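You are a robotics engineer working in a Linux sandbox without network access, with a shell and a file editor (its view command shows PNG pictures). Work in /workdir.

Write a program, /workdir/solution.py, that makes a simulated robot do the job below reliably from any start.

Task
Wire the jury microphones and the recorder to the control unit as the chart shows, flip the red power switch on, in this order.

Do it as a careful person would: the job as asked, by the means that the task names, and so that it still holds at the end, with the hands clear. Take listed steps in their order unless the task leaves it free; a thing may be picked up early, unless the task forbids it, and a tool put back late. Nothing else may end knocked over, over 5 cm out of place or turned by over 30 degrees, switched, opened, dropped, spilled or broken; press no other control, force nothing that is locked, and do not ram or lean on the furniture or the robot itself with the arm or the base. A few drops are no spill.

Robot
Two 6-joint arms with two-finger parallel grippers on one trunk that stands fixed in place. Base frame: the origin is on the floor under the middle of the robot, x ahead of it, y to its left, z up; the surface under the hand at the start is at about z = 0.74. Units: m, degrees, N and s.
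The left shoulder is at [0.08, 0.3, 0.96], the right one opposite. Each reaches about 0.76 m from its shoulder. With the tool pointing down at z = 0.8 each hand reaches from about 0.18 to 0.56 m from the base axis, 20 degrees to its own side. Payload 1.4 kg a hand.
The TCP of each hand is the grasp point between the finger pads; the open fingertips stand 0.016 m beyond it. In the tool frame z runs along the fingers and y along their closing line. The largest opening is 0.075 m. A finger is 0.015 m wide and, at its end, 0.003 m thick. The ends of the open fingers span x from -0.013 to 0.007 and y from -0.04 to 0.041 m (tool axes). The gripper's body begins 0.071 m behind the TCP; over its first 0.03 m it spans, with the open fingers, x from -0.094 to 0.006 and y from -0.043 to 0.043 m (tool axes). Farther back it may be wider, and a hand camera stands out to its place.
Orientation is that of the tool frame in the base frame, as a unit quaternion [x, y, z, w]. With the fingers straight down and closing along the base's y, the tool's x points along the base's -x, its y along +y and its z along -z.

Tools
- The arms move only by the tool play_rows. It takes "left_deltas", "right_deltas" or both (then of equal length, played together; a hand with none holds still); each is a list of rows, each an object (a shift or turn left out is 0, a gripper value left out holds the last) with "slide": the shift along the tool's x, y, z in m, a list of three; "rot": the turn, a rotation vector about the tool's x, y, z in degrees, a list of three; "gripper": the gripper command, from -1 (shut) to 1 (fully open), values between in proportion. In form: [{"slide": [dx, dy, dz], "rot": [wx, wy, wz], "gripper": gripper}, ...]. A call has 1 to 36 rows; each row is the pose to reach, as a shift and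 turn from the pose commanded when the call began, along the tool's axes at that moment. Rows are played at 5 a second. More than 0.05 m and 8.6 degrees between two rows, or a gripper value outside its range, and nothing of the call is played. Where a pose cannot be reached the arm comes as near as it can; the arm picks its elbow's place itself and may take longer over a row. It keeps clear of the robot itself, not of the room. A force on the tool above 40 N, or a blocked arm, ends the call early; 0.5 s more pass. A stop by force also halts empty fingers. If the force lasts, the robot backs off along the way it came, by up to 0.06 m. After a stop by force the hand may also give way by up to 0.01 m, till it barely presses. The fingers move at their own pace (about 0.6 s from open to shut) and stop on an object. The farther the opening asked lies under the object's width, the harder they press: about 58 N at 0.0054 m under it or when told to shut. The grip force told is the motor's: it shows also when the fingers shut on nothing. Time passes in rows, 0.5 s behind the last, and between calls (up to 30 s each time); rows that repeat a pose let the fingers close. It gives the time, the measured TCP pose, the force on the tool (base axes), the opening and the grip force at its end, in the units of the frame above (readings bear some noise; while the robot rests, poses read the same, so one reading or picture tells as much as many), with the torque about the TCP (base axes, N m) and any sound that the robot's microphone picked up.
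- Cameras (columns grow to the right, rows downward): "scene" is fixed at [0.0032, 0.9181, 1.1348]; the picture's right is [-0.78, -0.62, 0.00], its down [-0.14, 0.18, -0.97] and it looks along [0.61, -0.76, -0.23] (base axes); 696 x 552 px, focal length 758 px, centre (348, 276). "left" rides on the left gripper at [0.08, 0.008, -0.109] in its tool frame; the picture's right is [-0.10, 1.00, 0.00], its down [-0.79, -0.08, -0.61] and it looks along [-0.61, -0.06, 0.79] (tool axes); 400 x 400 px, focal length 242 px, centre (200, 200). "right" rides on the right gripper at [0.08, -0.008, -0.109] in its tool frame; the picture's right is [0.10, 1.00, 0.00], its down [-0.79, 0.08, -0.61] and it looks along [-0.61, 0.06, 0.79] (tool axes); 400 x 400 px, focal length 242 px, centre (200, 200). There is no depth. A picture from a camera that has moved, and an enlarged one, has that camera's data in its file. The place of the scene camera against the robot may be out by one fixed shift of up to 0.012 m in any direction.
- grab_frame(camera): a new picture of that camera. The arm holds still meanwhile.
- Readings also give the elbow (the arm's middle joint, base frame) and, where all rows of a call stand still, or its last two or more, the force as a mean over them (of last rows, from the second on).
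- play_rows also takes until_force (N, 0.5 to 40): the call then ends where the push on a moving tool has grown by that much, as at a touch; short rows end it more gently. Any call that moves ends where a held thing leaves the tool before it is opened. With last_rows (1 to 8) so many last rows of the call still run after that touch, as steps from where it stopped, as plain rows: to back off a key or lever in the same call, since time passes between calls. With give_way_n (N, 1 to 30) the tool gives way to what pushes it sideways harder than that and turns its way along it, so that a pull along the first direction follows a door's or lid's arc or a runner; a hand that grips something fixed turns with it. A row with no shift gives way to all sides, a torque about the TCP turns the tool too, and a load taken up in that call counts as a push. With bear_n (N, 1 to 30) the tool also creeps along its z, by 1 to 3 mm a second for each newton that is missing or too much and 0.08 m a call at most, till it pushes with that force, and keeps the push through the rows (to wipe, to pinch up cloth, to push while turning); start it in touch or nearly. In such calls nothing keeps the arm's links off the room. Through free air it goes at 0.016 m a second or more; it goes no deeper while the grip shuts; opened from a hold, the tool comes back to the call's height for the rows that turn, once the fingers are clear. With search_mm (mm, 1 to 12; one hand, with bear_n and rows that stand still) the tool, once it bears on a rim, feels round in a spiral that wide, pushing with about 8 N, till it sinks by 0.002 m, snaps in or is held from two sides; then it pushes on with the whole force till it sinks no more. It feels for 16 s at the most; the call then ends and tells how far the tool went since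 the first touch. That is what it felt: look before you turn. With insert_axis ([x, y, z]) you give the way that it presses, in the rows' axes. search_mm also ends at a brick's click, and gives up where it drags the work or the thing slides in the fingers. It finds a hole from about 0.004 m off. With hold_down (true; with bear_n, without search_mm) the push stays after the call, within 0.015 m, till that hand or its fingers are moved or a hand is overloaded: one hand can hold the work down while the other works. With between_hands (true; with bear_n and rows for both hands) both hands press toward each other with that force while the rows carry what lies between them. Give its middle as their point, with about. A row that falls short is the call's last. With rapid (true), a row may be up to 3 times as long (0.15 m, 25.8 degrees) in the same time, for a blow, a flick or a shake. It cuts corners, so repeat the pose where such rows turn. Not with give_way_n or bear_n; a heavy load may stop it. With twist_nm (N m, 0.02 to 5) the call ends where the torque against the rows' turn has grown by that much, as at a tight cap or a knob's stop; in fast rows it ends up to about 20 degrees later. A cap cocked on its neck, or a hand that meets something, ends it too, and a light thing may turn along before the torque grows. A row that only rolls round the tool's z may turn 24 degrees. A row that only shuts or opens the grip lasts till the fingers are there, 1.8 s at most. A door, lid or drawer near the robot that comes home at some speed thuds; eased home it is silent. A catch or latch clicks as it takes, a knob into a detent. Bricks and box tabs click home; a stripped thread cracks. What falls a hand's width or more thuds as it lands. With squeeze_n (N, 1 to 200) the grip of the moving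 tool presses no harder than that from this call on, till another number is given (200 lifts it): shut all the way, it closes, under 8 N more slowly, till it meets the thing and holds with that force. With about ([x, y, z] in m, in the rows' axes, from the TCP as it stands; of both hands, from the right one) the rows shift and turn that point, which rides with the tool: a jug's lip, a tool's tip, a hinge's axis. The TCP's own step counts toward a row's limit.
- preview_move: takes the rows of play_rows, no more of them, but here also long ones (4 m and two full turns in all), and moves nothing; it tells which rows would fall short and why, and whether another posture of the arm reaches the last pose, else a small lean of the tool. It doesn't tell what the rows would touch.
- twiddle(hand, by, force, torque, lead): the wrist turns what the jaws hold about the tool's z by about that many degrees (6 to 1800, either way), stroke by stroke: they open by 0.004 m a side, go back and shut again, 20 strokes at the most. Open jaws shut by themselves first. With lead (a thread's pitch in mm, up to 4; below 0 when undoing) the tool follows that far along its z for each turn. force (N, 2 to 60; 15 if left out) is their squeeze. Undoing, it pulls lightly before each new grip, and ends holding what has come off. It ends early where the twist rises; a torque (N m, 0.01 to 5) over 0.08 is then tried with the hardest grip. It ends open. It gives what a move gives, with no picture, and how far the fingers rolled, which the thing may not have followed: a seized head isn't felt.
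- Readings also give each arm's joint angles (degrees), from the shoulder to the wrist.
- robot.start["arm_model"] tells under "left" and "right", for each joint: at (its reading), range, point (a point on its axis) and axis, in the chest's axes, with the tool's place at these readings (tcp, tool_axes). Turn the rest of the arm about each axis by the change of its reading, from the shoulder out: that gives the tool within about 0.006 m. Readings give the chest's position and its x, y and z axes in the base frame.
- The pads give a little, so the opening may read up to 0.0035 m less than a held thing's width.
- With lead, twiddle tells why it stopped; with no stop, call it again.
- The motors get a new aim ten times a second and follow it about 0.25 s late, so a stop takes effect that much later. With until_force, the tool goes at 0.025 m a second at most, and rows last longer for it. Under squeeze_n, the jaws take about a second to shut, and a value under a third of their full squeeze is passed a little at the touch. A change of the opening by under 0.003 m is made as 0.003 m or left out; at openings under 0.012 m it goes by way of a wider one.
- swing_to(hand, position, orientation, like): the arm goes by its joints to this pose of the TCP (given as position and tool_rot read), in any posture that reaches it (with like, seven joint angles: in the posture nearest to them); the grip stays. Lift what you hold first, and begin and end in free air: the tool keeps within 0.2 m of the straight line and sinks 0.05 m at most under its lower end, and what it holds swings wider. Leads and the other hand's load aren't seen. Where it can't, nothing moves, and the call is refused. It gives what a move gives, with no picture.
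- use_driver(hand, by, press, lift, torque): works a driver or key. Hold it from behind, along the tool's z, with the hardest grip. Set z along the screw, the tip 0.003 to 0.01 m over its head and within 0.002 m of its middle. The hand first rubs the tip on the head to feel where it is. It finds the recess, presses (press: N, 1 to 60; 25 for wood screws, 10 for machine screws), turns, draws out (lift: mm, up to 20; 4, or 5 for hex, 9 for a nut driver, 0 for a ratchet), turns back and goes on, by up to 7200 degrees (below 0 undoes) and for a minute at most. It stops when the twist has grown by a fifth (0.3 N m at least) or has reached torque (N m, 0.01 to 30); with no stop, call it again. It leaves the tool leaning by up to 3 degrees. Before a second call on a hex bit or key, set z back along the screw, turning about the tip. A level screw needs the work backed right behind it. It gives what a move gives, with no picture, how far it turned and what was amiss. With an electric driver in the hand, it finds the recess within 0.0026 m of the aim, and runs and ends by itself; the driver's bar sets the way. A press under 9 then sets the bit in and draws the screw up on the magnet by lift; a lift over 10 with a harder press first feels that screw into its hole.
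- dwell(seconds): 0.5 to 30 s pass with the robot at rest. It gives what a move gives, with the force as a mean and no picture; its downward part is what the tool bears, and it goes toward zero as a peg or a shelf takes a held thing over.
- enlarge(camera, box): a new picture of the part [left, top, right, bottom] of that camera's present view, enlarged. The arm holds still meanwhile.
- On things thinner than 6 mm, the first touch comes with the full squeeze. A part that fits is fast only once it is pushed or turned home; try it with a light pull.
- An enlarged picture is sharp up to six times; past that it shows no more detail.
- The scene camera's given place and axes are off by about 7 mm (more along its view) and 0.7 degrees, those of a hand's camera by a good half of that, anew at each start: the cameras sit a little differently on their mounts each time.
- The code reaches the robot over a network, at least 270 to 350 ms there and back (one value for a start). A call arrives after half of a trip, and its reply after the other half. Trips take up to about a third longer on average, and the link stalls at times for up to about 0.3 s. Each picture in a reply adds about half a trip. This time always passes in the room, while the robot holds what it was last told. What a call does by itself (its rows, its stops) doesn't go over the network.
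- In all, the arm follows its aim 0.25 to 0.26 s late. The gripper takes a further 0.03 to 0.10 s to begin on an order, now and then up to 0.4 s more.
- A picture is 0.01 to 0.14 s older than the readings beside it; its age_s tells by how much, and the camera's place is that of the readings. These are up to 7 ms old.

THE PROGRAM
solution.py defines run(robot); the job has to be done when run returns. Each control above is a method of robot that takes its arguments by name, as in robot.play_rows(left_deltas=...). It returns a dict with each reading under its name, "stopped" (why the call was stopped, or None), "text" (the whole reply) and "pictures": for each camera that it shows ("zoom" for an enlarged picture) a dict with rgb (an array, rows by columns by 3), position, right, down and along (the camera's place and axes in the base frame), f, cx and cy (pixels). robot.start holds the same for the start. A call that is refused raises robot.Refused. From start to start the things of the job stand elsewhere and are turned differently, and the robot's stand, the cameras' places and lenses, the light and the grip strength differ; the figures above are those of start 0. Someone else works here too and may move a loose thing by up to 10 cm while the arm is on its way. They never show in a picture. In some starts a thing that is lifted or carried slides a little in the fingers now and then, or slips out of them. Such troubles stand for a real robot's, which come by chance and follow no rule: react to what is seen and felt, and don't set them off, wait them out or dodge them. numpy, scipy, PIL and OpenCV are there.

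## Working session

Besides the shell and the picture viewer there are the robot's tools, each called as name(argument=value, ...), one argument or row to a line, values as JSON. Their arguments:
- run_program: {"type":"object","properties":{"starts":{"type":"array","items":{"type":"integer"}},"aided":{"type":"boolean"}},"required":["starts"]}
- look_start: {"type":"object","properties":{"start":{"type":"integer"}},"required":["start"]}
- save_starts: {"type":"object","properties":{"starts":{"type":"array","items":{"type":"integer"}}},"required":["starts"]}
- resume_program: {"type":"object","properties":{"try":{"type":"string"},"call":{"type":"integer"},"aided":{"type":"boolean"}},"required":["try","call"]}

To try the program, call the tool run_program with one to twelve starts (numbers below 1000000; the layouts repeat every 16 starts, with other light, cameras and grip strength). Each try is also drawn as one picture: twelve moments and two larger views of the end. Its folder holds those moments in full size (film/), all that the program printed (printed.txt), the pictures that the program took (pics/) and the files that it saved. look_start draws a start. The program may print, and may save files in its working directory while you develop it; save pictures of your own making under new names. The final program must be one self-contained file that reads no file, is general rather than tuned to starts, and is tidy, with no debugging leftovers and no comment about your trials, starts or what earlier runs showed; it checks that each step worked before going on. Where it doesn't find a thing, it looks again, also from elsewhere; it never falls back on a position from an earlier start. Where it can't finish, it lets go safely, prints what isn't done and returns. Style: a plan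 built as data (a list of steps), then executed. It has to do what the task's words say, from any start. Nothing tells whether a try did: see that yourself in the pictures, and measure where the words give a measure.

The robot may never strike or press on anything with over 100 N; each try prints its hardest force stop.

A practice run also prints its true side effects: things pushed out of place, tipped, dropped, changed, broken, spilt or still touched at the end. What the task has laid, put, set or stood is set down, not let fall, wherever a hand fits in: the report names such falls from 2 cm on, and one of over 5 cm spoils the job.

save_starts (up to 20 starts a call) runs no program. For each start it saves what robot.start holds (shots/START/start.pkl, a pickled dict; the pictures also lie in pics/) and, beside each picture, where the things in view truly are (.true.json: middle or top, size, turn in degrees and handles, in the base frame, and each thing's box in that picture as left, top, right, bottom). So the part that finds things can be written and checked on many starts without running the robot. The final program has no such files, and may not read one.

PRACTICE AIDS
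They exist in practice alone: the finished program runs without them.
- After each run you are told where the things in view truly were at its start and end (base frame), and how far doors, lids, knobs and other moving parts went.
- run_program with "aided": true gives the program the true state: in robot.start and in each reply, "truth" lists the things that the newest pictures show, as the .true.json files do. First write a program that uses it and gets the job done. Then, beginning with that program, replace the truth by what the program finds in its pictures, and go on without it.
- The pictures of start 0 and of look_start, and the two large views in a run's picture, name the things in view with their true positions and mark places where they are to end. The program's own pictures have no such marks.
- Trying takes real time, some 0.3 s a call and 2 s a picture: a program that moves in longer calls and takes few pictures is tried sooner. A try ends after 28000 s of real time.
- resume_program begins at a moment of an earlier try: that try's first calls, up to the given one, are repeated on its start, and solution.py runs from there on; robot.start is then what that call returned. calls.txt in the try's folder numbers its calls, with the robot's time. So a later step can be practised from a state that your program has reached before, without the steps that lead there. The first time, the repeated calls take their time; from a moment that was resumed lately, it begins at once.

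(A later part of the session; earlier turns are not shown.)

```bash
cd /workdir && ls && wc -l src/*.py dev/*.py && cat src/p1_geometry.py src/p2_pictures.py src/p3_arm.py
```

```text
dev
pics
runs
shots
solution.py
src
start0
   146 src/p1_geometry.py
   198 src/p2_pictures.py
   161 src/p3_arm.py
   274 src/p4_boxes.py
   205 src/p5_plugs.py
   430 src/p6_job.py
    20 dev/a.py
    14 dev/b.py
    25 dev/base0.py
     4 dev/build.py
    49 dev/cal.py
    28 dev/det.py
    44 dev/dims.py
    36 dev/exp1.py
    37 dev/exp2.py
    26 dev/exp_common.py
    52 dev/geo.py
    42 dev/kin.py
    14 dev/lib.py
    18 dev/maps.py
     8 dev/mont.py
    17 dev/notes.py
    13 dev/pairtest.py
    33 dev/rect.py
    88 dev/sfm.py
    28 dev/stiff.py
    15 dev/tile.py
     7 dev/tr.py
    66 dev/wrap.py
  2098 total
"""Wire the jury microphones and the recorder to the control unit, then switch it on.

The hand cameras do all the measuring. The printed socket plates serve as
targets for finding the boxes and for calibrating the arms; each plug is
measured on the table and again in the fingers, and is lined up with its socket
in one and the same picture before it is pushed home.
"""
import functools
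import itertools
import re
from dataclasses import dataclass

import cv2
import numpy as np
from scipy import ndimage
from scipy.spatial.transform import Rotation

MM = 0.001
TABLE = 0.74
UP = np.array([0.0, 0.0, 1.0])


class Trouble(Exception):
    """Something didn't work out; it may be tried again."""


# ------------------------------------------------------------------ geometry

def turn(vector):
    """The rotation matrix of a rotation vector in radians."""
    return cv2.Rodrigues(np.asarray(vector, float))[0]


def turn_vector(matrix):
    return Rotation.from_matrix(matrix).as_rotvec()


def unit(vectors):
    return vectors / np.maximum(np.linalg.norm(vectors, axis=-1, keepdims=True), 1e-12)


def wrap(angle):
    return (angle + np.pi) % (2 * np.pi) - np.pi


@dataclass
class Pose:
    R: np.ndarray
    p: np.ndarray

    def __matmul__(self, other):
        return Pose(self.R @ other.R, self.R @ other.p + self.p)

    def inverse(self):
        return Pose(self.R.T, -self.R.T @ self.p)

    def apply(self, points):
        return np.asarray(points) @ self.R.T + self.p

    def shifted(self, shift):
        """Moved along the outer frame's axes."""
        return Pose(self.R, self.p + shift)

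    def advanced(self, x=0.0, y=0.0, z=0.0):
        """Moved along its own axes."""
        return Pose(self.R, self.apply([x, y, z]))

    def nudged(self, twist):
        """Shifted by twist[:3] and turned on the spot by twist[3:]."""
        return Pose(turn(twist[3:]) @ self.R, self.p + twist[:3])

    def toward(self, other, share):
        step = turn_vector(other.R @ self.R.T)
        return self.nudged(share * np.r_[other.p - self.p, step])

    @property
    def yaw(self):
        return np.arctan2(self.R[1, 0], self.R[0, 0])


def level_pose(x, y, z, yaw):
    return Pose(turn(UP * yaw), np.array([x, y, z], float))


def screw(axis, point, angle):
    R = turn(axis * angle)
    return Pose(R, point - R @ point)


def hand_pose(x, y, z, tilt, yaw=0.0, lean=0.0):
    """Fingers down, tilted forward, headed by yaw and leant sideways (degrees)."""
    return Pose(Rotation.from_euler("yxz", [180 - tilt, lean, yaw], degrees=True).as_matrix(), np.array([x, y, z]))


def hand_numbers(pose):
    """The arguments of hand_pose that give this pose."""
    pitch, lean, yaw = Rotation.from_matrix(pose.R * [-1, 1, -1]).as_euler("yxz", degrees=True)
    return np.r_[pose.p, -pitch, yaw, lean]


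def raised(pose, height):
    return pose.shifted(UP * max(0.0, height - pose.p[2]))


def tukey(residuals, limit):
    return np.clip(1 - (residuals / limit) ** 2, 0, None) ** 2


# ---------------------------------------------------------------- the things

SOCKET_HEIGHT = 26 * MM
BOX_HEIGHT = 58 * MM
BOX_DEPTH = 120 * MM
PLATE = np.array([24.15, 21.6]) * MM
SLOT = np.array([13.4, 9.8]) * MM
RING = 8.15 * MM
LABEL_BAND = (14.8 * MM, 27.2 * MM)
LABEL_WIDTH = {"IN": 14.8 * MM, "OUT": 32 * MM, "REC": 29.1 * MM, "MICS": 36.9 * MM}


@dataclass(frozen=True, eq=False)
class BoxKind:
    """A box's front: its width, its shade and its sockets as label: (offset to the left, plug colour)."""
    width: float
    dark: bool
    least_score: float
    sockets: dict


MICROPHONE = BoxKind(125 * MM, True, 0.72, {"IN": (32 * MM, "blue"), "OUT": (-32 * MM, "blue")})
BOXES = {
    "recorder": BoxKind(110 * MM, False, 0.7, {"IN": (0.0, "red")}),
    "control": BoxKind(180 * MM, False, 0.56, {"REC": (50 * MM, "red"), "MICS": (-50 * MM, "blue")}),
    "microphone 1": MICROPHONE,
    "microphone 2": MICROPHONE,
    "microphone 3": MICROPHONE,
}

CABLE = 400 * MM

OPEN = 75 * MM
TRAVEL_HEIGHT = TABLE + 0.11
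FINGERTIP = np.array([7.0, 0.0, 16.0]) * MM
FINGER_PROFILE = np.array([
    # tool z, forward reach (tool -x), thickness
    [16, 8, 2], [-8, 24, 6], [-20, 33, 10], [-36, 58, 19], [-50, 92, 27], [-71, 94, 32]]) * MM


# ------------------------------------------------------------------ pictures

class Picture:
    """A hand camera's picture. Its pose is the best estimate of where the camera truly was."""

    def __init__(self, shot, arm):
        self.rgb = shot["rgb"].astype(np.float32)
        self.f = shot["f"]
        self.centre = np.array([shot["cx"], shot["cy"]]) - 0.5
        self.arm = arm
        self.gap = arm.gap
        self.joints = arm.joints.copy()
        self.read_tool = camera_pose(shot) @ arm.given_mount.inverse()
        self.pose = arm.corrected(self.read_tool, self.joints) @ arm.mount
        self._channels = {}

    def widen(self, right_half):
        """Join the neighbouring enlargement on, matching its exposure."""
        seam = np.median((self.rgb[:, -2:].mean(1) + 1) / (right_half["rgb"][:, :2].mean(1) + 1), axis=0)
        self.rgb = np.hstack([self.rgb, right_half["rgb"] * seam.astype(np.float32)])

    @property
    def tool(self):
        return self.pose @ self.arm.mount.inverse()

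    def channel(self, name):
        if name not in self._channels:
            r, g, b = cv2.split(self.rgb)
            if name == "free":
                image = self._free_of_hand()
            elif name == "grey":
                image = (r + g + b) / 3
            elif name == "light":
                image = self.rgb.max(2)
            elif name == "blue":
                image = b - r
            elif name == "red":
                image = r - g
            elif name == "is blue":
                image = (b - r > 0.28 * b + 8) & (b > 50)
            elif name == "is red":
                image = (r - np.maximum(g, b) > 0.38 * r + 8) & (r > 45)
            else:
                leads = self.channel("is blue") * (b > 85) + self.channel("is red") * (r > 60)
                leads = cv2.dilate(leads, np.ones((5, 5)))
                image = self.channel("free") * (leads == 0)
            self._channels[name] = image.astype(np.float32)
        return self._channels[name]

    def _free_of_hand(self):
        mask = np.ones(self.rgb.shape[:2], np.uint8)
        to_camera = self.arm.mount.inverse()
        for part in hand_parts(self.gap, margin=0.6 * MM):
            pixels = self._pixels(to_camera.apply(part))
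            cv2.fillConvexPoly(mask, cv2.convexHull(np.round(pixels).astype(np.int32)), 0)
        return mask

    def _pixels(self, local):
        return self.f * local[..., :2] / np.maximum(local[..., 2:], 5 * MM) + self.centre

    def project(self, points):
        return self._pixels((np.asarray(points) - self.pose.p) @ self.pose.R)

    def scale(self, points):
        """Pixels per metre at these points."""
        return self.f / np.maximum((np.asarray(points) - self.pose.p) @ self.pose.R[:, 2], 5 * MM)

    def read(self, name, pixels):
        """A channel's values at these pixels; zero outside the picture."""
        pixels = np.asarray(pixels, np.float32)
        grid = pixels.reshape(len(pixels), -1, 2)
        values = cv2.remap(self.channel(name), grid, None, cv2.INTER_LINEAR)
        return values.reshape(pixels.shape[:-1])

    def sample(self, name, points):
        return self.read(name, self.project(points))

    def on_plane(self, pixels, height):
        rays = np.concatenate([(pixels - self.centre) / self.f, np.ones(pixels.shape[:-1] + (1,))], -1) @ self.pose.R.T
        return self.pose.p + rays * (height - self.pose.p[2]) / np.minimum(rays[..., 2:], -1e-3)

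    def slopes(self, points, normals):
        """How far each point's image moves along its pixel normal as the point moves in the room."""
        local = (points - self.pose.p) @ self.pose.R
        along = -(normals * local[:, :2]).sum(1, keepdims=True) / local[:, 2:]
        return (np.hstack([normals, along]) * self.f / local[:, 2:]) @ self.pose.R.T

    def find_edges(self, name, pixels, normals, reach, sign, length=2.0, mask="free"):
        """Offsets along the normals to the nearest clear edge, and each edge's strength.

        sign is +1 where the channel rises along the normal, -1 where it falls, 0 for a thin light line.
        """
        steps = np.arange(-np.ceil(reach + 2), np.ceil(reach + 2) + 0.1, 0.5)
        tangents = normals[:, ::-1] * [1, -1] * np.reshape(length, (-1, 1))
        grid = (pixels[:, None, None] + steps[:, None, None] * normals[:, None, None]
                + np.linspace(-1, 1, 5)[:, None] * tangents[:, None, None])
        profile = self.read(name, grid).mean(2)
        usable = ndimage.minimum_filter1d(self.read(mask, grid).min(2), 7, axis=1) > 0.99
        sign = np.broadcast_to(sign, len(pixels))[:, None]
        rise = 2 * ndimage.gaussian_filter1d(profile, 2.0, axis=1, order=1, mode="nearest")
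        line = -6 * ndimage.gaussian_filter1d(profile, 2.4, axis=1, order=2, mode="nearest")
        response = np.where(sign == 0, line, rise * sign)
        left, middle, right = response[:, :-2], response[:, 1:-1], response[:, 2:]
        steps = steps[1:-1]
        peak = (middle >= left) & (middle > right) & usable[:, 1:-1] & (np.abs(steps) <= reach)
        merit = np.where(peak, middle * (1 - 0.5 * (steps / reach) ** 2), 0)
        rows, best = np.arange(len(pixels)), merit.argmax(1)
        left, middle, right = left[rows, best], middle[rows, best], right[rows, best]
        offset = steps[best] + 0.25 * np.clip((right - left) / np.maximum(2 * middle - left - right, 1e-6), -1, 1)
        return offset, np.where(merit[rows, best] > 0, middle, 0)

    def edge_normals(self, points, tangents, outwards):
        """Where edge points appear, and the pixel normals that point to their outer side."""
        pixels = self.project(points)
        normals = unit(self.project(points + MM * tangents) - pixels)[:, ::-1] * [1, -1]
        side = ((self.project(points + MM * outwards) - pixels) * normals).sum(1, keepdims=True)
        return pixels, normals * np.where(side < 0, -1, 1)


def camera_pose(shot):
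    axes = np.column_stack([shot["right"], shot["down"], shot["along"]])
    return Pose(Rotation.from_matrix(axes).as_matrix(), np.array(shot["position"], float))


def hand_parts(gap, margin=0.0):
    """The fingers and the gripper's body as convex clouds of points in the tool frame."""
    parts = []
    for side in (-1, 1):
        rings = [[(x, side * (gap / 2 + y), z + margin) for x in (FINGERTIP[0] + margin, -reach)
                  for y in (-margin, thickness + margin)] for z, reach, thickness in FINGER_PROFILE]
        parts += [np.array(low + high) for low, high in zip(rings, rings[1:])]
    parts.append(np.array(list(itertools.product((0.008, -0.094), (-0.05, 0.05), (-0.052, -0.1)))))
    return parts


def masked_match(image, mask, template, least=0.45):
    """Normalised correlation of a template over an image, counting only unmasked pixels."""
    def total(a, b):
        return cv2.matchTemplate(a, b, cv2.TM_CCORR)

    image = (image - image[mask > 0].mean() if mask.any() else image) * mask
    template = template - template.mean()
    ones = np.ones_like(template)
    count = np.maximum(total(mask, ones), 1)
    image_sum, template_sum = total(image, ones), total(mask, template)
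    covariance = total(image, template) - image_sum * template_sum / count
    spread = (np.maximum(total(image * image, ones) - image_sum ** 2 / count, 4 * count)
              * np.maximum(total(mask, template * template) - template_sum ** 2 / count, 1e-3 * count))
    return np.where(count >= least * template.size, covariance / np.sqrt(spread), 0)


def fit_fingers(picture):
    """Where the camera sits on its hand, from the outlines of the open fingertips; None if they aren't clear."""
    picture.pose = picture.arm.given_mount
    points, tangents, outwards, sides = [], [], [], []
    for side in (-1, 1):
        inner = FINGERTIP + [0, side * picture.gap / 2, 0]
        back = (inner + [0, side * 1.9 * MM, 0], np.array([0, side * 0.175, -1]), side, 4, 22)
        end = (inner, np.array([-1, 0, 0]), -side, 2.5, 10)
        for start, along, facing, near, far in (back, end):
            for distance in np.linspace(near, far, 10):
                points.append(start + along * distance * MM)
                tangents.append(along)
                outwards.append([0, facing, 0])
                sides.append(side)
    points, tangents, outwards, sides = map(np.array, (points, tangents, outwards, sides))

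    pixels, normals = picture.edge_normals(points, tangents, outwards)
    shifts = np.stack(np.meshgrid(np.arange(-70, 71.0), np.arange(-80, 81.0)), -1).reshape(-1, 1, 2)
    found = np.zeros_like(pixels)
    for side in (-1, 1):
        mine = sides == side
        outside, inside = (picture.read("light", pixels[mine] + shifts + way * 2 * normals[mine]) for way in (1, -1))
        contrast = np.clip((outside - inside) / (outside + inside + 20), -0.1, 0.3) * (np.minimum(outside, inside) > 0)
        found[mine] = pixels[mine] + shifts[contrast.mean(1).argmax()]
    for _ in range(5):
        slopes = np.vstack([picture.slopes(points, np.tile(axis, (len(points), 1))) for axis in np.eye(2)])
        misfit = (picture.project(points) - found).T.ravel()
        picture.pose = picture.pose.shifted(np.linalg.lstsq(slopes, misfit, rcond=None)[0])

    picture._channels["free"] = np.ones(picture.rgb.shape[:2], np.float32)
    for reach in (6, 4, 3, 2, 2):
        pixels, normals = picture.edge_normals(points, tangents, outwards)
        offset, strength = picture.find_edges("light", pixels, normals, reach, 1)
        weight = (strength > 5) * tukey(offset, reach + 0.5)
        slopes = picture.slopes(points, normals)
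        slopes = np.hstack([-slopes, np.cross(slopes, points - FINGERTIP)])
        stiffness = np.diag([1e3] * 3 + [0.3 / np.radians(0.4) ** 2] * 3)
        off_given = np.r_[0, 0, 0, turn_vector(picture.pose.R @ picture.arm.given_mount.R.T)]
        step = np.linalg.solve(slopes.T @ (weight[:, None] * slopes) + stiffness,
                               slopes.T @ (weight * offset) - stiffness @ off_given)
        about_tip = Pose(turn(step[3:]), FINGERTIP - turn(step[3:]) @ FINGERTIP + step[:3])
        picture.pose = about_tip @ picture.pose
    agreed = ((strength > 5) & (np.abs(offset) < 1)).reshape(4, -1).mean(1)
    plausible = np.linalg.norm(picture.pose.p - picture.arm.given_mount.p) < 22 * MM
    return picture.pose if agreed.min() >= 0.5 and plausible else None


# ---------------------------------------------------------------------- arms

class Arm:
    """One arm: its kinematics, its calibration and its moves, all in true poses."""

    ERROR_SPREAD = np.r_[np.radians([0.7] * 3 + [2.2] * 3 + [0.4] * 3), [3 * MM, 1.5 * MM, 1.5 * MM]]
    STIFFNESS = np.array([300, 300, 300, 12, 12, 12])  # N m per radian, shoulder to wrist

    def __init__(self, robot, side):
        self.robot, self.side = robot, side
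        self.sign = 1 if side == "left" else -1
        model = robot.start["arm_model"][side]
        self.moving = [j for j, axis in enumerate(model["axis"]) if np.linalg.norm(axis) > 0.5]
        chest = Pose(np.array(robot.start["chest axes"]).T, np.array(robot.start["chest position"]))
        self.home = np.radians(model["at"])[self.moving]
        self.limits = np.radians(model["range"])[self.moving]
        self.axes = unit(np.array(model["axis"])[self.moving] @ chest.R.T)
        self.points = chest.apply(np.array(model["point"])[self.moving])
        self.take_readings(robot.start)
        self.home_tool = self.read_tool
        self.command = self.read_tool
        self.given_mount = self.read_tool.inverse() @ camera_pose(robot.start["pictures"][side])
        self.mount = self.given_mount
        self.focal = robot.start["pictures"][side]["f"]
        self.errors = np.zeros(len(self.ERROR_SPREAD))

    def take_readings(self, reply):
        self.read_tool = Pose(Rotation.from_quat(reply[self.side + "_tool_rot"]).as_matrix(),
                              np.array(reply[self.side + "_position"]))
        self.joints = np.radians(reply[self.side + "_joint angles"])[self.moving]
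        self.gap = reply[self.side + "_finger_gap"]
        self.force = np.array(reply[self.side + "_force"])
        self.heard = " ".join(line for line in reply["text"].splitlines() if line.startswith("heard"))

    def chain(self, joints):
        """The joints' axes, points on them, and the tool's pose at these angles."""
        moved = Pose(np.eye(3), np.zeros(3))
        axes, points = [], []
        for axis, point, angle in zip(self.axes, self.points, joints - self.home):
            axes.append(moved.R @ axis)
            points.append(moved.apply(point))
            moved = moved @ screw(axis, point, angle)
        return np.array(axes), np.array(points), moved @ self.home_tool

    def solve(self, tool, seed=None):
        """Joint angles for a tool pose, and how far (radians) they stay inside their limits; below 0 if out of reach."""
        joints = (self.home if seed is None else seed).copy()
        for _ in range(40):
            axes, points, now = self.chain(joints)
            miss = np.r_[tool.p - now.p, 0.2 * turn_vector(tool.R @ now.R.T)]
            if np.linalg.norm(miss) < 0.05 * MM:
                return joints, min((joints - self.limits[:, 0]).min(), (self.limits[:, 1] - joints).min())
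            slopes = np.hstack([np.cross(axes, now.p - points), 0.2 * axes]).T
            step = np.linalg.solve(slopes.T @ slopes + 1e-5 * np.eye(6), slopes.T @ miss)
            step *= min(1, 0.5 / np.abs(step).max())
            joints = np.clip(joints + step, self.limits[:, 0] - 0.1, self.limits[:, 1] + 0.1)
        return joints, -1.0

    def error_axes(self, read_tool, joints):
        """The axes about which the true hand is turned from the read one: the joints, and the mount at the fingertips."""
        axes, points, _ = self.chain(joints)
        return np.vstack([axes, read_tool.R.T]), np.vstack([points, [read_tool.apply(FINGERTIP)] * 3])

    def corrected(self, read_tool, joints):
        pose = read_tool
        for axis, point, angle in list(zip(*self.error_axes(read_tool, joints), self.errors))[::-1]:
            pose = screw(axis, point, angle) @ pose
        return pose.shifted(self.errors[9:])

    def error_slopes(self, read_tool, joints, point):
        """How a frame at this point of the hand shifts and turns with each of the arm's errors."""
        axes, points = self.error_axes(read_tool, joints)
        return np.hstack([np.hstack([np.cross(axes, point - points), axes]).T, np.eye(6, 3)])

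    @property
    def tool(self):
        return self.corrected(self.read_tool, self.joints)

    def as_read(self, tool):
        """What the readings will say when the tool is truly at this pose."""
        joints, _ = self.solve(tool, self.joints)
        joints = joints - self.errors[:6]
        read = tool
        for _ in range(2):
            read = read @ self.corrected(read, joints).inverse() @ tool
        return read

    def reaches(self, tool):
        seed = self.home.copy()
        seed[-1] = np.radians(np.clip(hand_numbers(tool)[4], -100, 100))
        return self.solve(tool, seed + self.errors[:6])[1] > np.radians(3) + np.abs(self.errors[3:6]).max()

    def play(self, commands, gap=None, **options):
        """Play commanded poses as rows, with the fingers at this opening. Gives whether all of them ran."""
        for first in range(0, len(commands), 24):
            rows = []
            for pose in commands[first:first + 24]:
                step = self.command.inverse() @ pose
                rows.append({"slide": step.p.tolist(), "rot": np.degrees(turn_vector(step.R)).tolist()})
                if gap is not None:
                    rows[-1]["gripper"] = float(np.clip(2 * gap / OPEN - 1, -1, 1))
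            reply = self.robot.play_rows(**{self.side + "_deltas": rows}, **options)
            self.take_readings(reply)
            if reply["stopped"] or "out of reach" in reply["text"]:
                self.command = self.read_tool
                return False
            self.command = pose
        return True

    def steer(self, *commands, stride=30 * MM, gap=None, **options):
        """Take the command through these poses in straight lines, a stride to a row, and rest at the last."""
        rows, last = [], hand_numbers(self.command)
        for numbers in map(hand_numbers, commands):
            way = numbers - last
            count = int(max(np.linalg.norm(way[:3]) / stride, np.abs(way[3:]).sum() / 8)) + 1
            rows += [hand_pose(*(last + way * (k + 1) / count)) for k in range(count)]
            last = numbers
        return self.play(rows + rows[-1:], gap, **options)

    def move(self, *tools, **options):
        """Go through these true poses."""
        if not self.steer(*map(self.as_read, tools), **options):
            raise Trouble(f"the {self.side} arm was stopped on its way")

    def travel(self, tool, gap=None):
        """Go to a pose by a way that passes over the boxes."""
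        self.command = self.read_tool
        self.move(raised(self.tool, TRAVEL_HEIGHT), raised(tool, TRAVEL_HEIGHT), tool, gap=gap)

    def approach(self, tool, stride=8 * MM):
        """Go to a pose nearby, making up for half of what the soft joints have left the hand off its command."""
        slack = self.command.toward(self.read_tool, 0.5).inverse() @ self.command
        if not self.steer(self.as_read(tool) @ slack, stride=stride):
            raise Trouble(f"the {self.side} arm was stopped on its way")

    def yielding(self, point, force):
        """How far the command has to lie beyond the tool, in the tool's frame, to push with this force at a point."""
        axes, points, tool = self.chain(self.joints)
        torques = np.cross(axes, point - points) @ force
        return tool.inverse() @ self.chain(self.joints + torques / self.STIFFNESS)[2]

    def set_fingers(self, gap):
        self.play([self.command] * 4, gap)

    def zoom(self, box):
        return self.robot.enlarge(camera=self.side, box=[int(edge) for edge in box])["pictures"]["zoom"]

    def wide_picture(self):
        """The half of the camera's view that the fingers leave free, enlarged twice."""
        picture = Picture(self.zoom([0, 0, 200, 200]), self)
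        picture.widen(self.zoom([200, 0, 400, 200]))
        return picture

    def close_picture(self, point, width):
        """An enlargement of a field this wide around where this point should be."""
        local = (self.tool @ self.mount).inverse().apply(point)
        size = int(np.clip(self.focal * width / local[2], 68, 240))
        corner = np.clip(self.focal * local[:2] / local[2] + 200 - size / 2, 0, 400 - size).astype(int)
        return Picture(self.zoom([*corner, *(corner + size)]), self)
```

```bash
cd /workdir && cat src/p6_job.py
```

```text
# -------------------------------------------------------------------- grasps

GRASP_TILT = 30
GRASP_BACK = 18.5 * MM  # from the front of a plug's body to the fingertips' rear corner
CARRY_HEIGHT = TABLE + 45 * MM


def hand_points(arm, gap):
    """Points all over the fingers, the gripper's body and the camera, in the tool frame."""
    shares = np.linspace(0, 1, 4)[:, None, None]
    fingers = [(part[:4] + shares * (part[4:] - part[:4])).reshape(-1, 3) for part in hand_parts(gap)]
    camera = arm.mount.apply(np.array(list(itertools.product((-16, 16), (-16, 16), (-26, 4)))) * MM)
    return np.vstack(fingers + [camera])


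@dataclass
class Grasp:
    """A way to take a plug. held is the plug's pose in the tool frame once the pads have squared it up."""
    arm: Arm
    kind: PlugKind
    tool: Pose
    rise: np.ndarray
    gap: float
    held: Pose

    def tool_for(self, plug_pose):
        return plug_pose @ self.held.inverse()

    @property
    def plug(self):
        return self.arm.tool @ self.held


def make_grasp(arm, plug, tilt, twist, lean, gap, floor):
    """The grasp with the hand at these angles to the plug, and its lower fingertip this high over the table."""
    backward = abs(twist) > 90
    tool = hand_pose(0, 0, 0, tilt, np.degrees(wrap(plug.pose.yaw + np.radians(twist))), lean)
    squared = Pose(tool.R @ hand_pose(0, 0, 0, tilt).R.T, plug.middle)
    height = TABLE + floor + (gap / 2 + 2 * MM) * abs(np.sin(np.radians(lean)))
    depth = min(5.5 * MM, plug.middle[2] - height)
    corner = squared.apply([plug.kind.length / 2 - GRASP_BACK, 0, -depth])
    tool = tool.shifted(corner - tool.apply(FINGERTIP))
    lying = (squared @ level_pose(0, 0, 0, np.pi * backward)).advanced(*-plug.kind.middle)
    return Grasp(arm, plug.kind, tool, squared.R[:, 2], gap, tool.inverse() @ lying)


def clutter(picture, plug, grasp):
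    """The share of the table under the closing fingers that other plugs and cables cover."""
    along, across = np.meshgrid(np.linspace(-6, 10, 9) * MM,
                                np.linspace(plug.kind.width / 2 + 3 * MM, grasp.gap / 2 + 3 * MM, 6))
    corner = grasp.tool.apply(FINGERTIP)
    frame = level_pose(*corner[:2], TABLE + 4 * MM, np.radians(hand_numbers(grasp.tool)[4]))
    points = frame.apply(np.vstack([np.c_[along.ravel(), side * across.ravel(), 0 * along.ravel()] for side in (-1, 1)]))
    own = hull_of(picture, plug.pose.apply(plug.kind.body))[1]
    margin = 1.5 * MM * picture.scale(corner)
    apart = [cv2.pointPolygonTest(own, tuple(map(float, pixel)), True) < -margin for pixel in picture.project(points)]
    return np.mean((picture.sample("is blue", points) + picture.sample("is red", points)) * apart)


# ----------------------------------------------------------------------- job

class Job:
    def __init__(self, robot):
        self.arms = {side: Arm(robot, side) for side in ("left", "right")}
        self.room = Room(self.arms)
        self.seated = {}
        self.pairs = {}
        self.mate = None
        self.grasp = None
        self.busy = None

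    def use(self, arm):
        """Give one arm the table; the other waits at its own side."""
        if self.busy not in (None, arm):
            self.park()
        self.busy = arm
        return arm

    def park(self):
        self.busy.travel(hand_pose(0.30, 0.36 * self.busy.sign, 0.95, 15))
        self.busy = None

    # ---- survey

    def calibrate_hand(self, side):
        arm = self.use(self.arms[side])
        for x, y, z in ((0.33, 0.3, 0.885), (0.28, 0.36, 0.86), (0.36, 0.2, 0.87), (0.3, 0.1, 0.87)):
            arm.travel(hand_pose(x, y * arm.sign, z, 0), gap=OPEN)
            mount = fit_fingers(Picture(arm.zoom([100, 80, 300, 280]), arm))
            if mount is not None:
                arm.mount = mount
                return
        raise Trouble(f"the {side} camera doesn't show its fingertips")

    def find_boxes(self, side, names):
        """Find these boxes, which stand in this order from left to right."""
        arm = self.use(self.arms[side])
        sighted = {BOXES[name]: [] for name in names}
        for x, y, yaw in ((0.36, 0.22, 0), (0.36, 0.36, 0), (0.36, 0.08, 0), (0.3, 0.28, 10), (0.3, 0.14, -10)):
            arm.travel(hand_pose(x, y * arm.sign, 0.92, 36, yaw * arm.sign), gap=0)
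            picture = arm.wide_picture()
            for kind, found in sighted.items():
                found += [(score, np.mean(list(sockets.values()), axis=0)[1], picture, sockets)
                          for score, sockets in sight_boxes(picture, kind)[:4] if score > kind.least_score]
            rows = [row for row in itertools.product(*(sighted[BOXES[name]] for name in names))
                    if all(0.11 < left[1] - right[1] < 0.27 for left, right in zip(row, row[1:]))]
            if rows:
                row = dict(zip(names, max(rows, key=lambda row: sum(box[0] for box in row))))
                for source in dict.fromkeys(box[2] for box in row.values()):
                    self.room.introduce(source, {name: box[3] for name, box in row.items() if box[2] is source})
            if self.room.known.issuperset(names):
                return
        raise Trouble("not found: " + ", ".join(name for name in names if name not in self.room.known))

    def measure_boxes(self, side, names):
        """Look at these boxes from close by; that also calibrates the arm."""
        arm = self.use(self.arms[side])
        for name in names:
            self.view_box(arm, name)

    def view_box(self, arm, name):
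        for offset, yaw in ((0.0, 0), (0.04, -15), (-0.04, 15)):
            box = self.room.box(name)
            arm.travel(hand_pose(box.p[0] - 0.12, box.p[1] + offset, 0.87, 40, yaw), gap=0)
            if any(seen == name for seen, _ in self.room.observe([arm.wide_picture()], reach=20 * MM)):
                return
        raise Trouble(f"the {name} isn't where it was")

    def sight_leads(self, kind):
        """The loose plugs of this kind, and the pictures that show them."""
        expected = sum(colour == kind.colour for colour, *_ in LEADS) * 2 - list(self.seated.values()).count(kind)
        plugs, pictures = [], []
        for x, y, tilt in ((0.28, 0.18, 12), (0.26, 0.1, -4), (0.3, 0.32, 18)):
            for arm in sorted(self.arms.values(), key=lambda arm: arm is not self.busy):
                self.use(arm).travel(hand_pose(x, y * arm.sign, 1.015, tilt), gap=0)
                pictures.append(arm.wide_picture())
                plugs += sight_plugs(pictures[-1], kind, self.room.in_open)
            plugs = distinct_plugs(plugs)
            if sum(plug.score > 0.7 for plug in plugs) >= expected:
                break
        return plugs[:expected], pictures

    def pair_plugs(self, kind, fixed=None):
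        """Pair the loose plugs into leads; fixed is the seated end of a lead whose other end is loose."""
        plugs, pictures = self.sight_leads(kind)
        plugs += [fixed] if fixed else []
        costs = np.zeros((len(plugs), len(plugs)))
        if len(plugs) > 2:
            poses = [plug.pose for plug in plugs]
            traced = np.min([[trace_cable(picture, kind, pose, poses, self.room.in_open) for pose in poses]
                             for picture in pictures], axis=0)
            costs += np.minimum(traced, traced.T).clip(0, 30)
            for (i, one), (j, other) in itertools.combinations(enumerate(plugs), 2):
                costs[i, j] += min(15, self.unlikeness(one, other, fixed))
        best = min(pairings(list(range(len(plugs)))), key=lambda pairs: sum(costs[pair] for pair in pairs))
        pairs = [(plugs[i], plugs[j]) for i, j in best]
        if fixed is None:
            self.pairs[kind] = pairs
        return pairs

    def unlikeness(self, one, other, fixed):
        """How badly two plugs fit to being one lead, going by how they lie and by the last pairing."""
        def strayed(plug, earlier):
            return (np.linalg.norm(plug.middle - earlier.middle) / (20 * MM)) ** 2

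        if other is fixed:
            return min(5, strayed(one, self.mate))
        earlier = [order for pair in self.pairs.get(one.kind, []) for order in (pair, pair[::-1])]
        return min([side_by_side(one, other)] + [strayed(one, a) + strayed(other, b) + 2 for a, b in earlier])

    # ---- wiring

    def connect(self, colour, left, right):
        """Join two sockets with a lead."""
        kind = PLUGS[colour]
        for attempt in range(14):
            done = [socket for socket in (left, right) if socket in self.seated]
            if len(done) == 2:
                return
            try:
                plug, socket = self.second_end(kind, done[0], left, right) if done else self.first_end(kind, left, right)
                self.plug_in(plug, socket)
            except Trouble as trouble:
                print(f"{' '.join(left)} to {' '.join(right)}: {trouble}; trying again")
                self.let_go()
        raise Trouble("too many tries")

    def first_end(self, kind, left, right):
        """Of the leftmost lead, the plug nearer to the boxes, and the socket that leaves the cable uncrossed."""
        pairs = self.pair_plugs(kind)
        if not pairs:
            raise Trouble(f"no {kind.colour} lead in sight")
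        pair = max(pairs, key=lambda pair: sum(plug.pose.apply([-0.08, 0, 0])[1] for plug in pair))
        plug, self.mate = sorted(pair, key=lambda plug: -plug.middle[0])
        return plug, left if plug.pose.inverse().apply(self.mate.middle)[1] < 0 else right

    def second_end(self, kind, done, left, right):
        fixed = Plug(kind, self.room.socket(*done), 1.0)
        for plug, other in self.pair_plugs(kind, fixed):
            if other is fixed:
                self.mate = plug
                return plug, right if done == left else left
        raise Trouble("the lead's loose end isn't in sight")

    def plug_in(self, plug, socket):
        grasp = self.pick(plug, socket)
        if not self.fit_to_insert(grasp, socket):
            return self.set_down(grasp, socket)
        self.carry(grasp, socket)
        self.insert(grasp, socket)

    def fit_to_insert(self, grasp, socket):
        tool = grasp.tool_for(self.room.socket(*socket))
        points = tool.apply(hand_points(grasp.arm, grasp.kind.width))
        return (self.room.clearance(points) > 0.3 * MM and points[:, 2].min() > TABLE + 12 * MM
                and abs(hand_numbers(tool)[4]) < 45 and grasp.arm.reaches(tool)
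                and grasp.arm.reaches(tool.shifted([-0.07, 0, 0.02])))

    def choose_grasp(self, plug, socket, arms, picture=None):
        options = []
        for arm, tilt, twist, lean in itertools.product(
                arms, (GRASP_TILT, 15, 0), (0, -10, 10, -20, 20, 180, 165, 195), (0, -12, 12, -22, 22)):
            cost = ((GRASP_TILT - tilt) / 15 + min(abs(twist), abs(twist - 180)) / 8 + abs(lean) / 7
                    + 10 * (tilt < GRASP_TILT or abs(twist) > 90) - 3 * arm.sign * self.room.socket(*socket).p[1])
            options.append((cost, arm, tilt, twist, lean))
        best, least = None, np.inf
        for cost, arm, tilt, twist, lean in sorted(options, key=lambda option: option[0]):
            if cost >= least:
                break
            grasp = make_grasp(arm, plug, tilt, twist, lean, plug.kind.width + 14 * MM, 1.5 * MM)
            if not (arm.reaches(grasp.tool) and arm.reaches(raised(grasp.tool, TRAVEL_HEIGHT))):
                continue
            if cost < 9 and not self.fit_to_insert(grasp, socket):
                cost += 10
            for play, floor in itertools.product(np.array([14, 10, 7]) * MM, (1.5 * MM, 5 * MM)):
                sweep = plug.kind.length * abs(np.sin(np.radians(twist))) / 2
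                grasp = make_grasp(arm, plug, tilt, twist, lean, plug.kind.width + play + sweep, floor)
                room = self.room.clearance(grasp.tool.apply(hand_points(arm, grasp.gap)))
                covered = 0 if picture is None else clutter(picture, plug, grasp)
                total = (cost + (14 * MM - play) / (7 * MM) + 4 * np.clip(1 - room / (8 * MM), 0, None)
                         + (2 + 5 * covered if floor > 2 * MM else min(60 * covered, 8)))
                if room > 1.5 * MM and total < least:
                    best, least = grasp, total
        if best is None:
            raise Trouble("no way to take the plug")
        return best

    def measure_plug(self, plug, pictures, reach):
        """Fit a loose plug to close pictures."""
        pose = slide_outline(pictures[-1], plug.kind, plug.pose, reach)[1] if reach else plug.pose
        spread = np.r_[10 * MM, 10 * MM, 2 * MM, np.radians([8, 4, 15])]
        pose, agreed = fit_plug(pictures, plug.kind, pose, spread)
        if agreed < 0.5:
            raise Trouble("the plug isn't where it was")
        return Plug(plug.kind, pose, agreed)

    def pick(self, plug, socket):
        grasp = self.choose_grasp(plug, socket, self.arms.values())
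        arm = self.use(grasp.arm)
        heading = hand_numbers(grasp.tool)[4]
        ahead = level_pose(*plug.middle, np.radians(heading))
        views = [hand_pose(*ahead.apply([lead, 0, 0.09]), tilt, heading) for lead, tilt in ((0.03, 0), (0.01, 10), (-0.02, 20))]
        arm.travel(next(filter(arm.reaches, views), raised(grasp.tool, TRAVEL_HEIGHT)), gap=0.05)
        above = arm.close_picture(plug.middle, 0.11)
        plug = self.measure_plug(plug, [above], 20 * MM)
        grasp = self.choose_grasp(plug, socket, [arm], above)
        arm.move(grasp.tool.shifted(grasp.rise * 0.07), grasp.tool.shifted(grasp.rise * 0.022), gap=grasp.gap)
        nearer = self.measure_plug(plug, [arm.close_picture(plug.middle, 0.07)], 0)
        shift = nearer.middle - plug.middle
        if np.linalg.norm(shift) > 8 * MM:
            raise Trouble("the plug has moved")
        grasp.tool = grasp.tool.shifted(shift * [1, 1, 0])
        arm.approach(grasp.tool)
        arm.approach(grasp.tool)
        self.grasp = grasp
        grasp.held = grasp.held.shifted((arm.tool.inverse() @ grasp.tool).p * [1, 0, 1])
        arm.set_fingers(0)
        if not -2.2 * MM < arm.gap - plug.kind.width < 1.2 * MM:
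            raise Trouble(f"the fingers closed to {arm.gap / MM:.1f} mm")
        self.measure_held(grasp)
        return grasp

    def measure_held(self, grasp):
        """Measure how the plug sits in the fingers."""
        arm, kind = grasp.arm, grasp.kind
        if arm.gap < kind.width - 5 * MM:
            raise Trouble("the plug has slipped out")
        picture = arm.close_picture(grasp.plug.apply(kind.middle), 0.06)
        prior = picture.tool @ grasp.held
        spread = np.r_[2 * MM, 0.7 * MM, 1.5 * MM, np.radians([1.5, 3, 1])]
        pose, agreed = fit_plug([picture], kind, prior, spread)
        if agreed < 0.5:
            raise Trouble("the plug isn't square in the fingers")
        grasp.held = picture.tool.inverse() @ pose

    def front_line(self):
        return min(self.room.box(name).apply([0, way * BOXES[name].width / 2, 0])[0] for name in BOXES for way in (-1, 1))

    def bring(self, grasp, target):
        """Carry the plug low over the table to this pose, keeping away from the boxes."""
        start = grasp.plug
        lifted = start.shifted(start.R[:, 2] * 0.02)
        ends = [raised(level_pose(min(pose.p[0], self.front_line() - 0.04), *pose.p[1:], pose.yaw), CARRY_HEIGHT)
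                for pose in (lifted, target)]
        grasp.arm.move(*map(grasp.tool_for, [lifted, *ends, target]), stride=15 * MM)

    def carry(self, grasp, socket):
        """Bring the plug beside its socket and measure both there."""
        name, label = socket
        side = -np.sign(BOXES[name].sockets[label][0]) or -1
        for offset, height in ((0.036 * side, 0.02), (-0.036 * side, 0.02), (0.045 * side, 0.035)):
            self.bring(grasp, self.room.socket(*socket).advanced(-grasp.kind.tip - 0.04, offset, height))
            self.measure_held(grasp)
            self.room.loosen(name, 1 * MM, 0.01)
            picture = grasp.arm.close_picture(self.room.box(name).apply([0, 0, 0.03]), 0.15)
            if socket in self.room.observe([picture], [name]):
                return
        raise Trouble("the socket isn't where it was")

    def insert(self, grasp, socket):
        arm, kind = grasp.arm, grasp.kind
        for attempt in range(4):
            mouth = self.room.socket(*socket)
            arm.command = arm.read_tool if attempt else arm.command
            arm.move(grasp.tool_for(mouth.advanced(-kind.tip - 16 * MM)), stride=10 * MM)
            if self.push(grasp, mouth):
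                break
            self.measure_held(grasp)
        else:
            raise Trouble("the plug doesn't go in")
        self.room.follow(*socket, grasp.plug)
        self.seated[socket] = kind
        self.release()
        self.view_box(arm, socket[0])

    def push(self, grasp, mouth):
        """Feed the plug into the socket and press with a growing force. Gives whether it clicked."""
        arm, kind = grasp.arm, grasp.kind
        force, clicked = 0.0, False
        slack = arm.read_tool.inverse() @ arm.command
        for _ in range(45):
            plug = grasp.plug
            depth = kind.tip + mouth.inverse().apply(plug.p)[0] - 0.25 * MM * force
            inside = depth > 6 * MM
            if force > (27 if inside else 6) or depth > kind.tip + 35 * MM:
                break
            if inside:
                aim = level_pose(*plug.p, plug.yaw).advanced(x=4 * MM)
            else:
                aim = mouth.advanced(x=depth - kind.tip + 0.25 * MM * force + 4 * MM)
            load = arm.yielding(plug.p, force * aim.R[:, 0])
            target = arm.as_read(grasp.tool_for(aim))
            ran = arm.steer(target @ load @ slack, stride=8 * MM)
            clicked = bool(re.search("snap|click", arm.heard))
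            if clicked or not ran:
                break
            lag = -aim.inverse().apply(grasp.plug.p)[0]
            if depth < -6 * MM:
                slack = slack.toward(arm.read_tool.inverse() @ arm.command, 0.5)
            else:
                force = max(0.0, force + 0.25 * lag / MM + (1.5 if lag > 2 * MM and inside else 0))
        arm.steer(arm.read_tool @ slack, stride=10 * MM)
        return clicked

    def set_down(self, grasp, socket):
        """Lay the plug down where it can be taken in the right way."""
        arm, plug = grasp.arm, grasp.plug
        heading = np.radians(hand_numbers(arm.tool)[4])
        for yaw in np.radians([0, 20, 40, 60, 80]) * np.sign(plug.yaw):
            place = level_pose(min(plug.p[0], self.front_line() - 0.09), plug.p[1], TABLE + 8 * MM, yaw)
            if arm.reaches(grasp.tool_for(place)):
                break
        self.bring(grasp, raised(place, CARRY_HEIGHT))
        arm.move(grasp.tool_for(place), stride=8 * MM)
        self.release()

    def release(self):
        arm = self.grasp.arm
        arm.set_fingers(self.grasp.kind.width + 10 * MM)
        self.grasp = None
        arm.move(arm.tool.shifted(UP * 0.02 - [0.004, 0, 0]), raised(arm.tool.shifted([-0.02, 0, 0]), TRAVEL_HEIGHT), stride=12 * MM)

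    def let_go(self):
        """Lay down whatever is held."""
        grasp = self.grasp
        if grasp is None:
            return
        arm = grasp.arm
        arm.command = arm.read_tool
        plug = grasp.plug
        if plug.p[2] > TABLE + 14 * MM and arm.gap > 3 * MM:
            back = plug.advanced(x=-grasp.kind.tip - 0.02)
            place = level_pose(min(back.p[0], self.front_line() - 0.07), back.p[1], TABLE + 9 * MM, back.yaw)
            arm.steer(*[arm.as_read(grasp.tool_for(pose)) for pose in (back, raised(place, back.p[2]), place)], stride=10 * MM)
        self.release()


# ---------------------------------------------------------------------- plan

LEADS = [
    ("blue", ("control", "MICS"), ("microphone 1", "IN")),
    ("blue", ("microphone 1", "OUT"), ("microphone 2", "IN")),
    ("blue", ("microphone 2", "OUT"), ("microphone 3", "IN")),
    ("red", ("recorder", "IN"), ("control", "REC")),
]

PLAN = [
    ("calibrate the left hand", Job.calibrate_hand, ("left",)),
    ("find the recorder and the control unit", Job.find_boxes, ("left", ["recorder", "control"])),
    ("calibrate the right hand", Job.calibrate_hand, ("right",)),
    ("find the microphones", Job.find_boxes, ("right", ["microphone 1", "microphone 2", "microphone 3"])),
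    ("measure from the right", Job.measure_boxes, ("right", ["microphone 3", "microphone 2", "microphone 1"])),
    ("measure from the left", Job.measure_boxes, ("left", ["recorder", "control", "microphone 1"])),
    *[(f"join {' '.join(left)} to {' '.join(right)}", Job.connect, (colour, left, right)) for colour, left, right in LEADS],
]


def run(robot):
    job = Job(robot)
    for number, (title, step, arguments) in enumerate(PLAN):
        try:
            step(job, *arguments)
        except (Trouble, robot.Refused) as trouble:
            print(f"Could not {title}: {trouble}")
            print("Not done: " + "; ".join(title for title, *_ in PLAN[number:]))
            job.let_go()
            break
    job.park()
```

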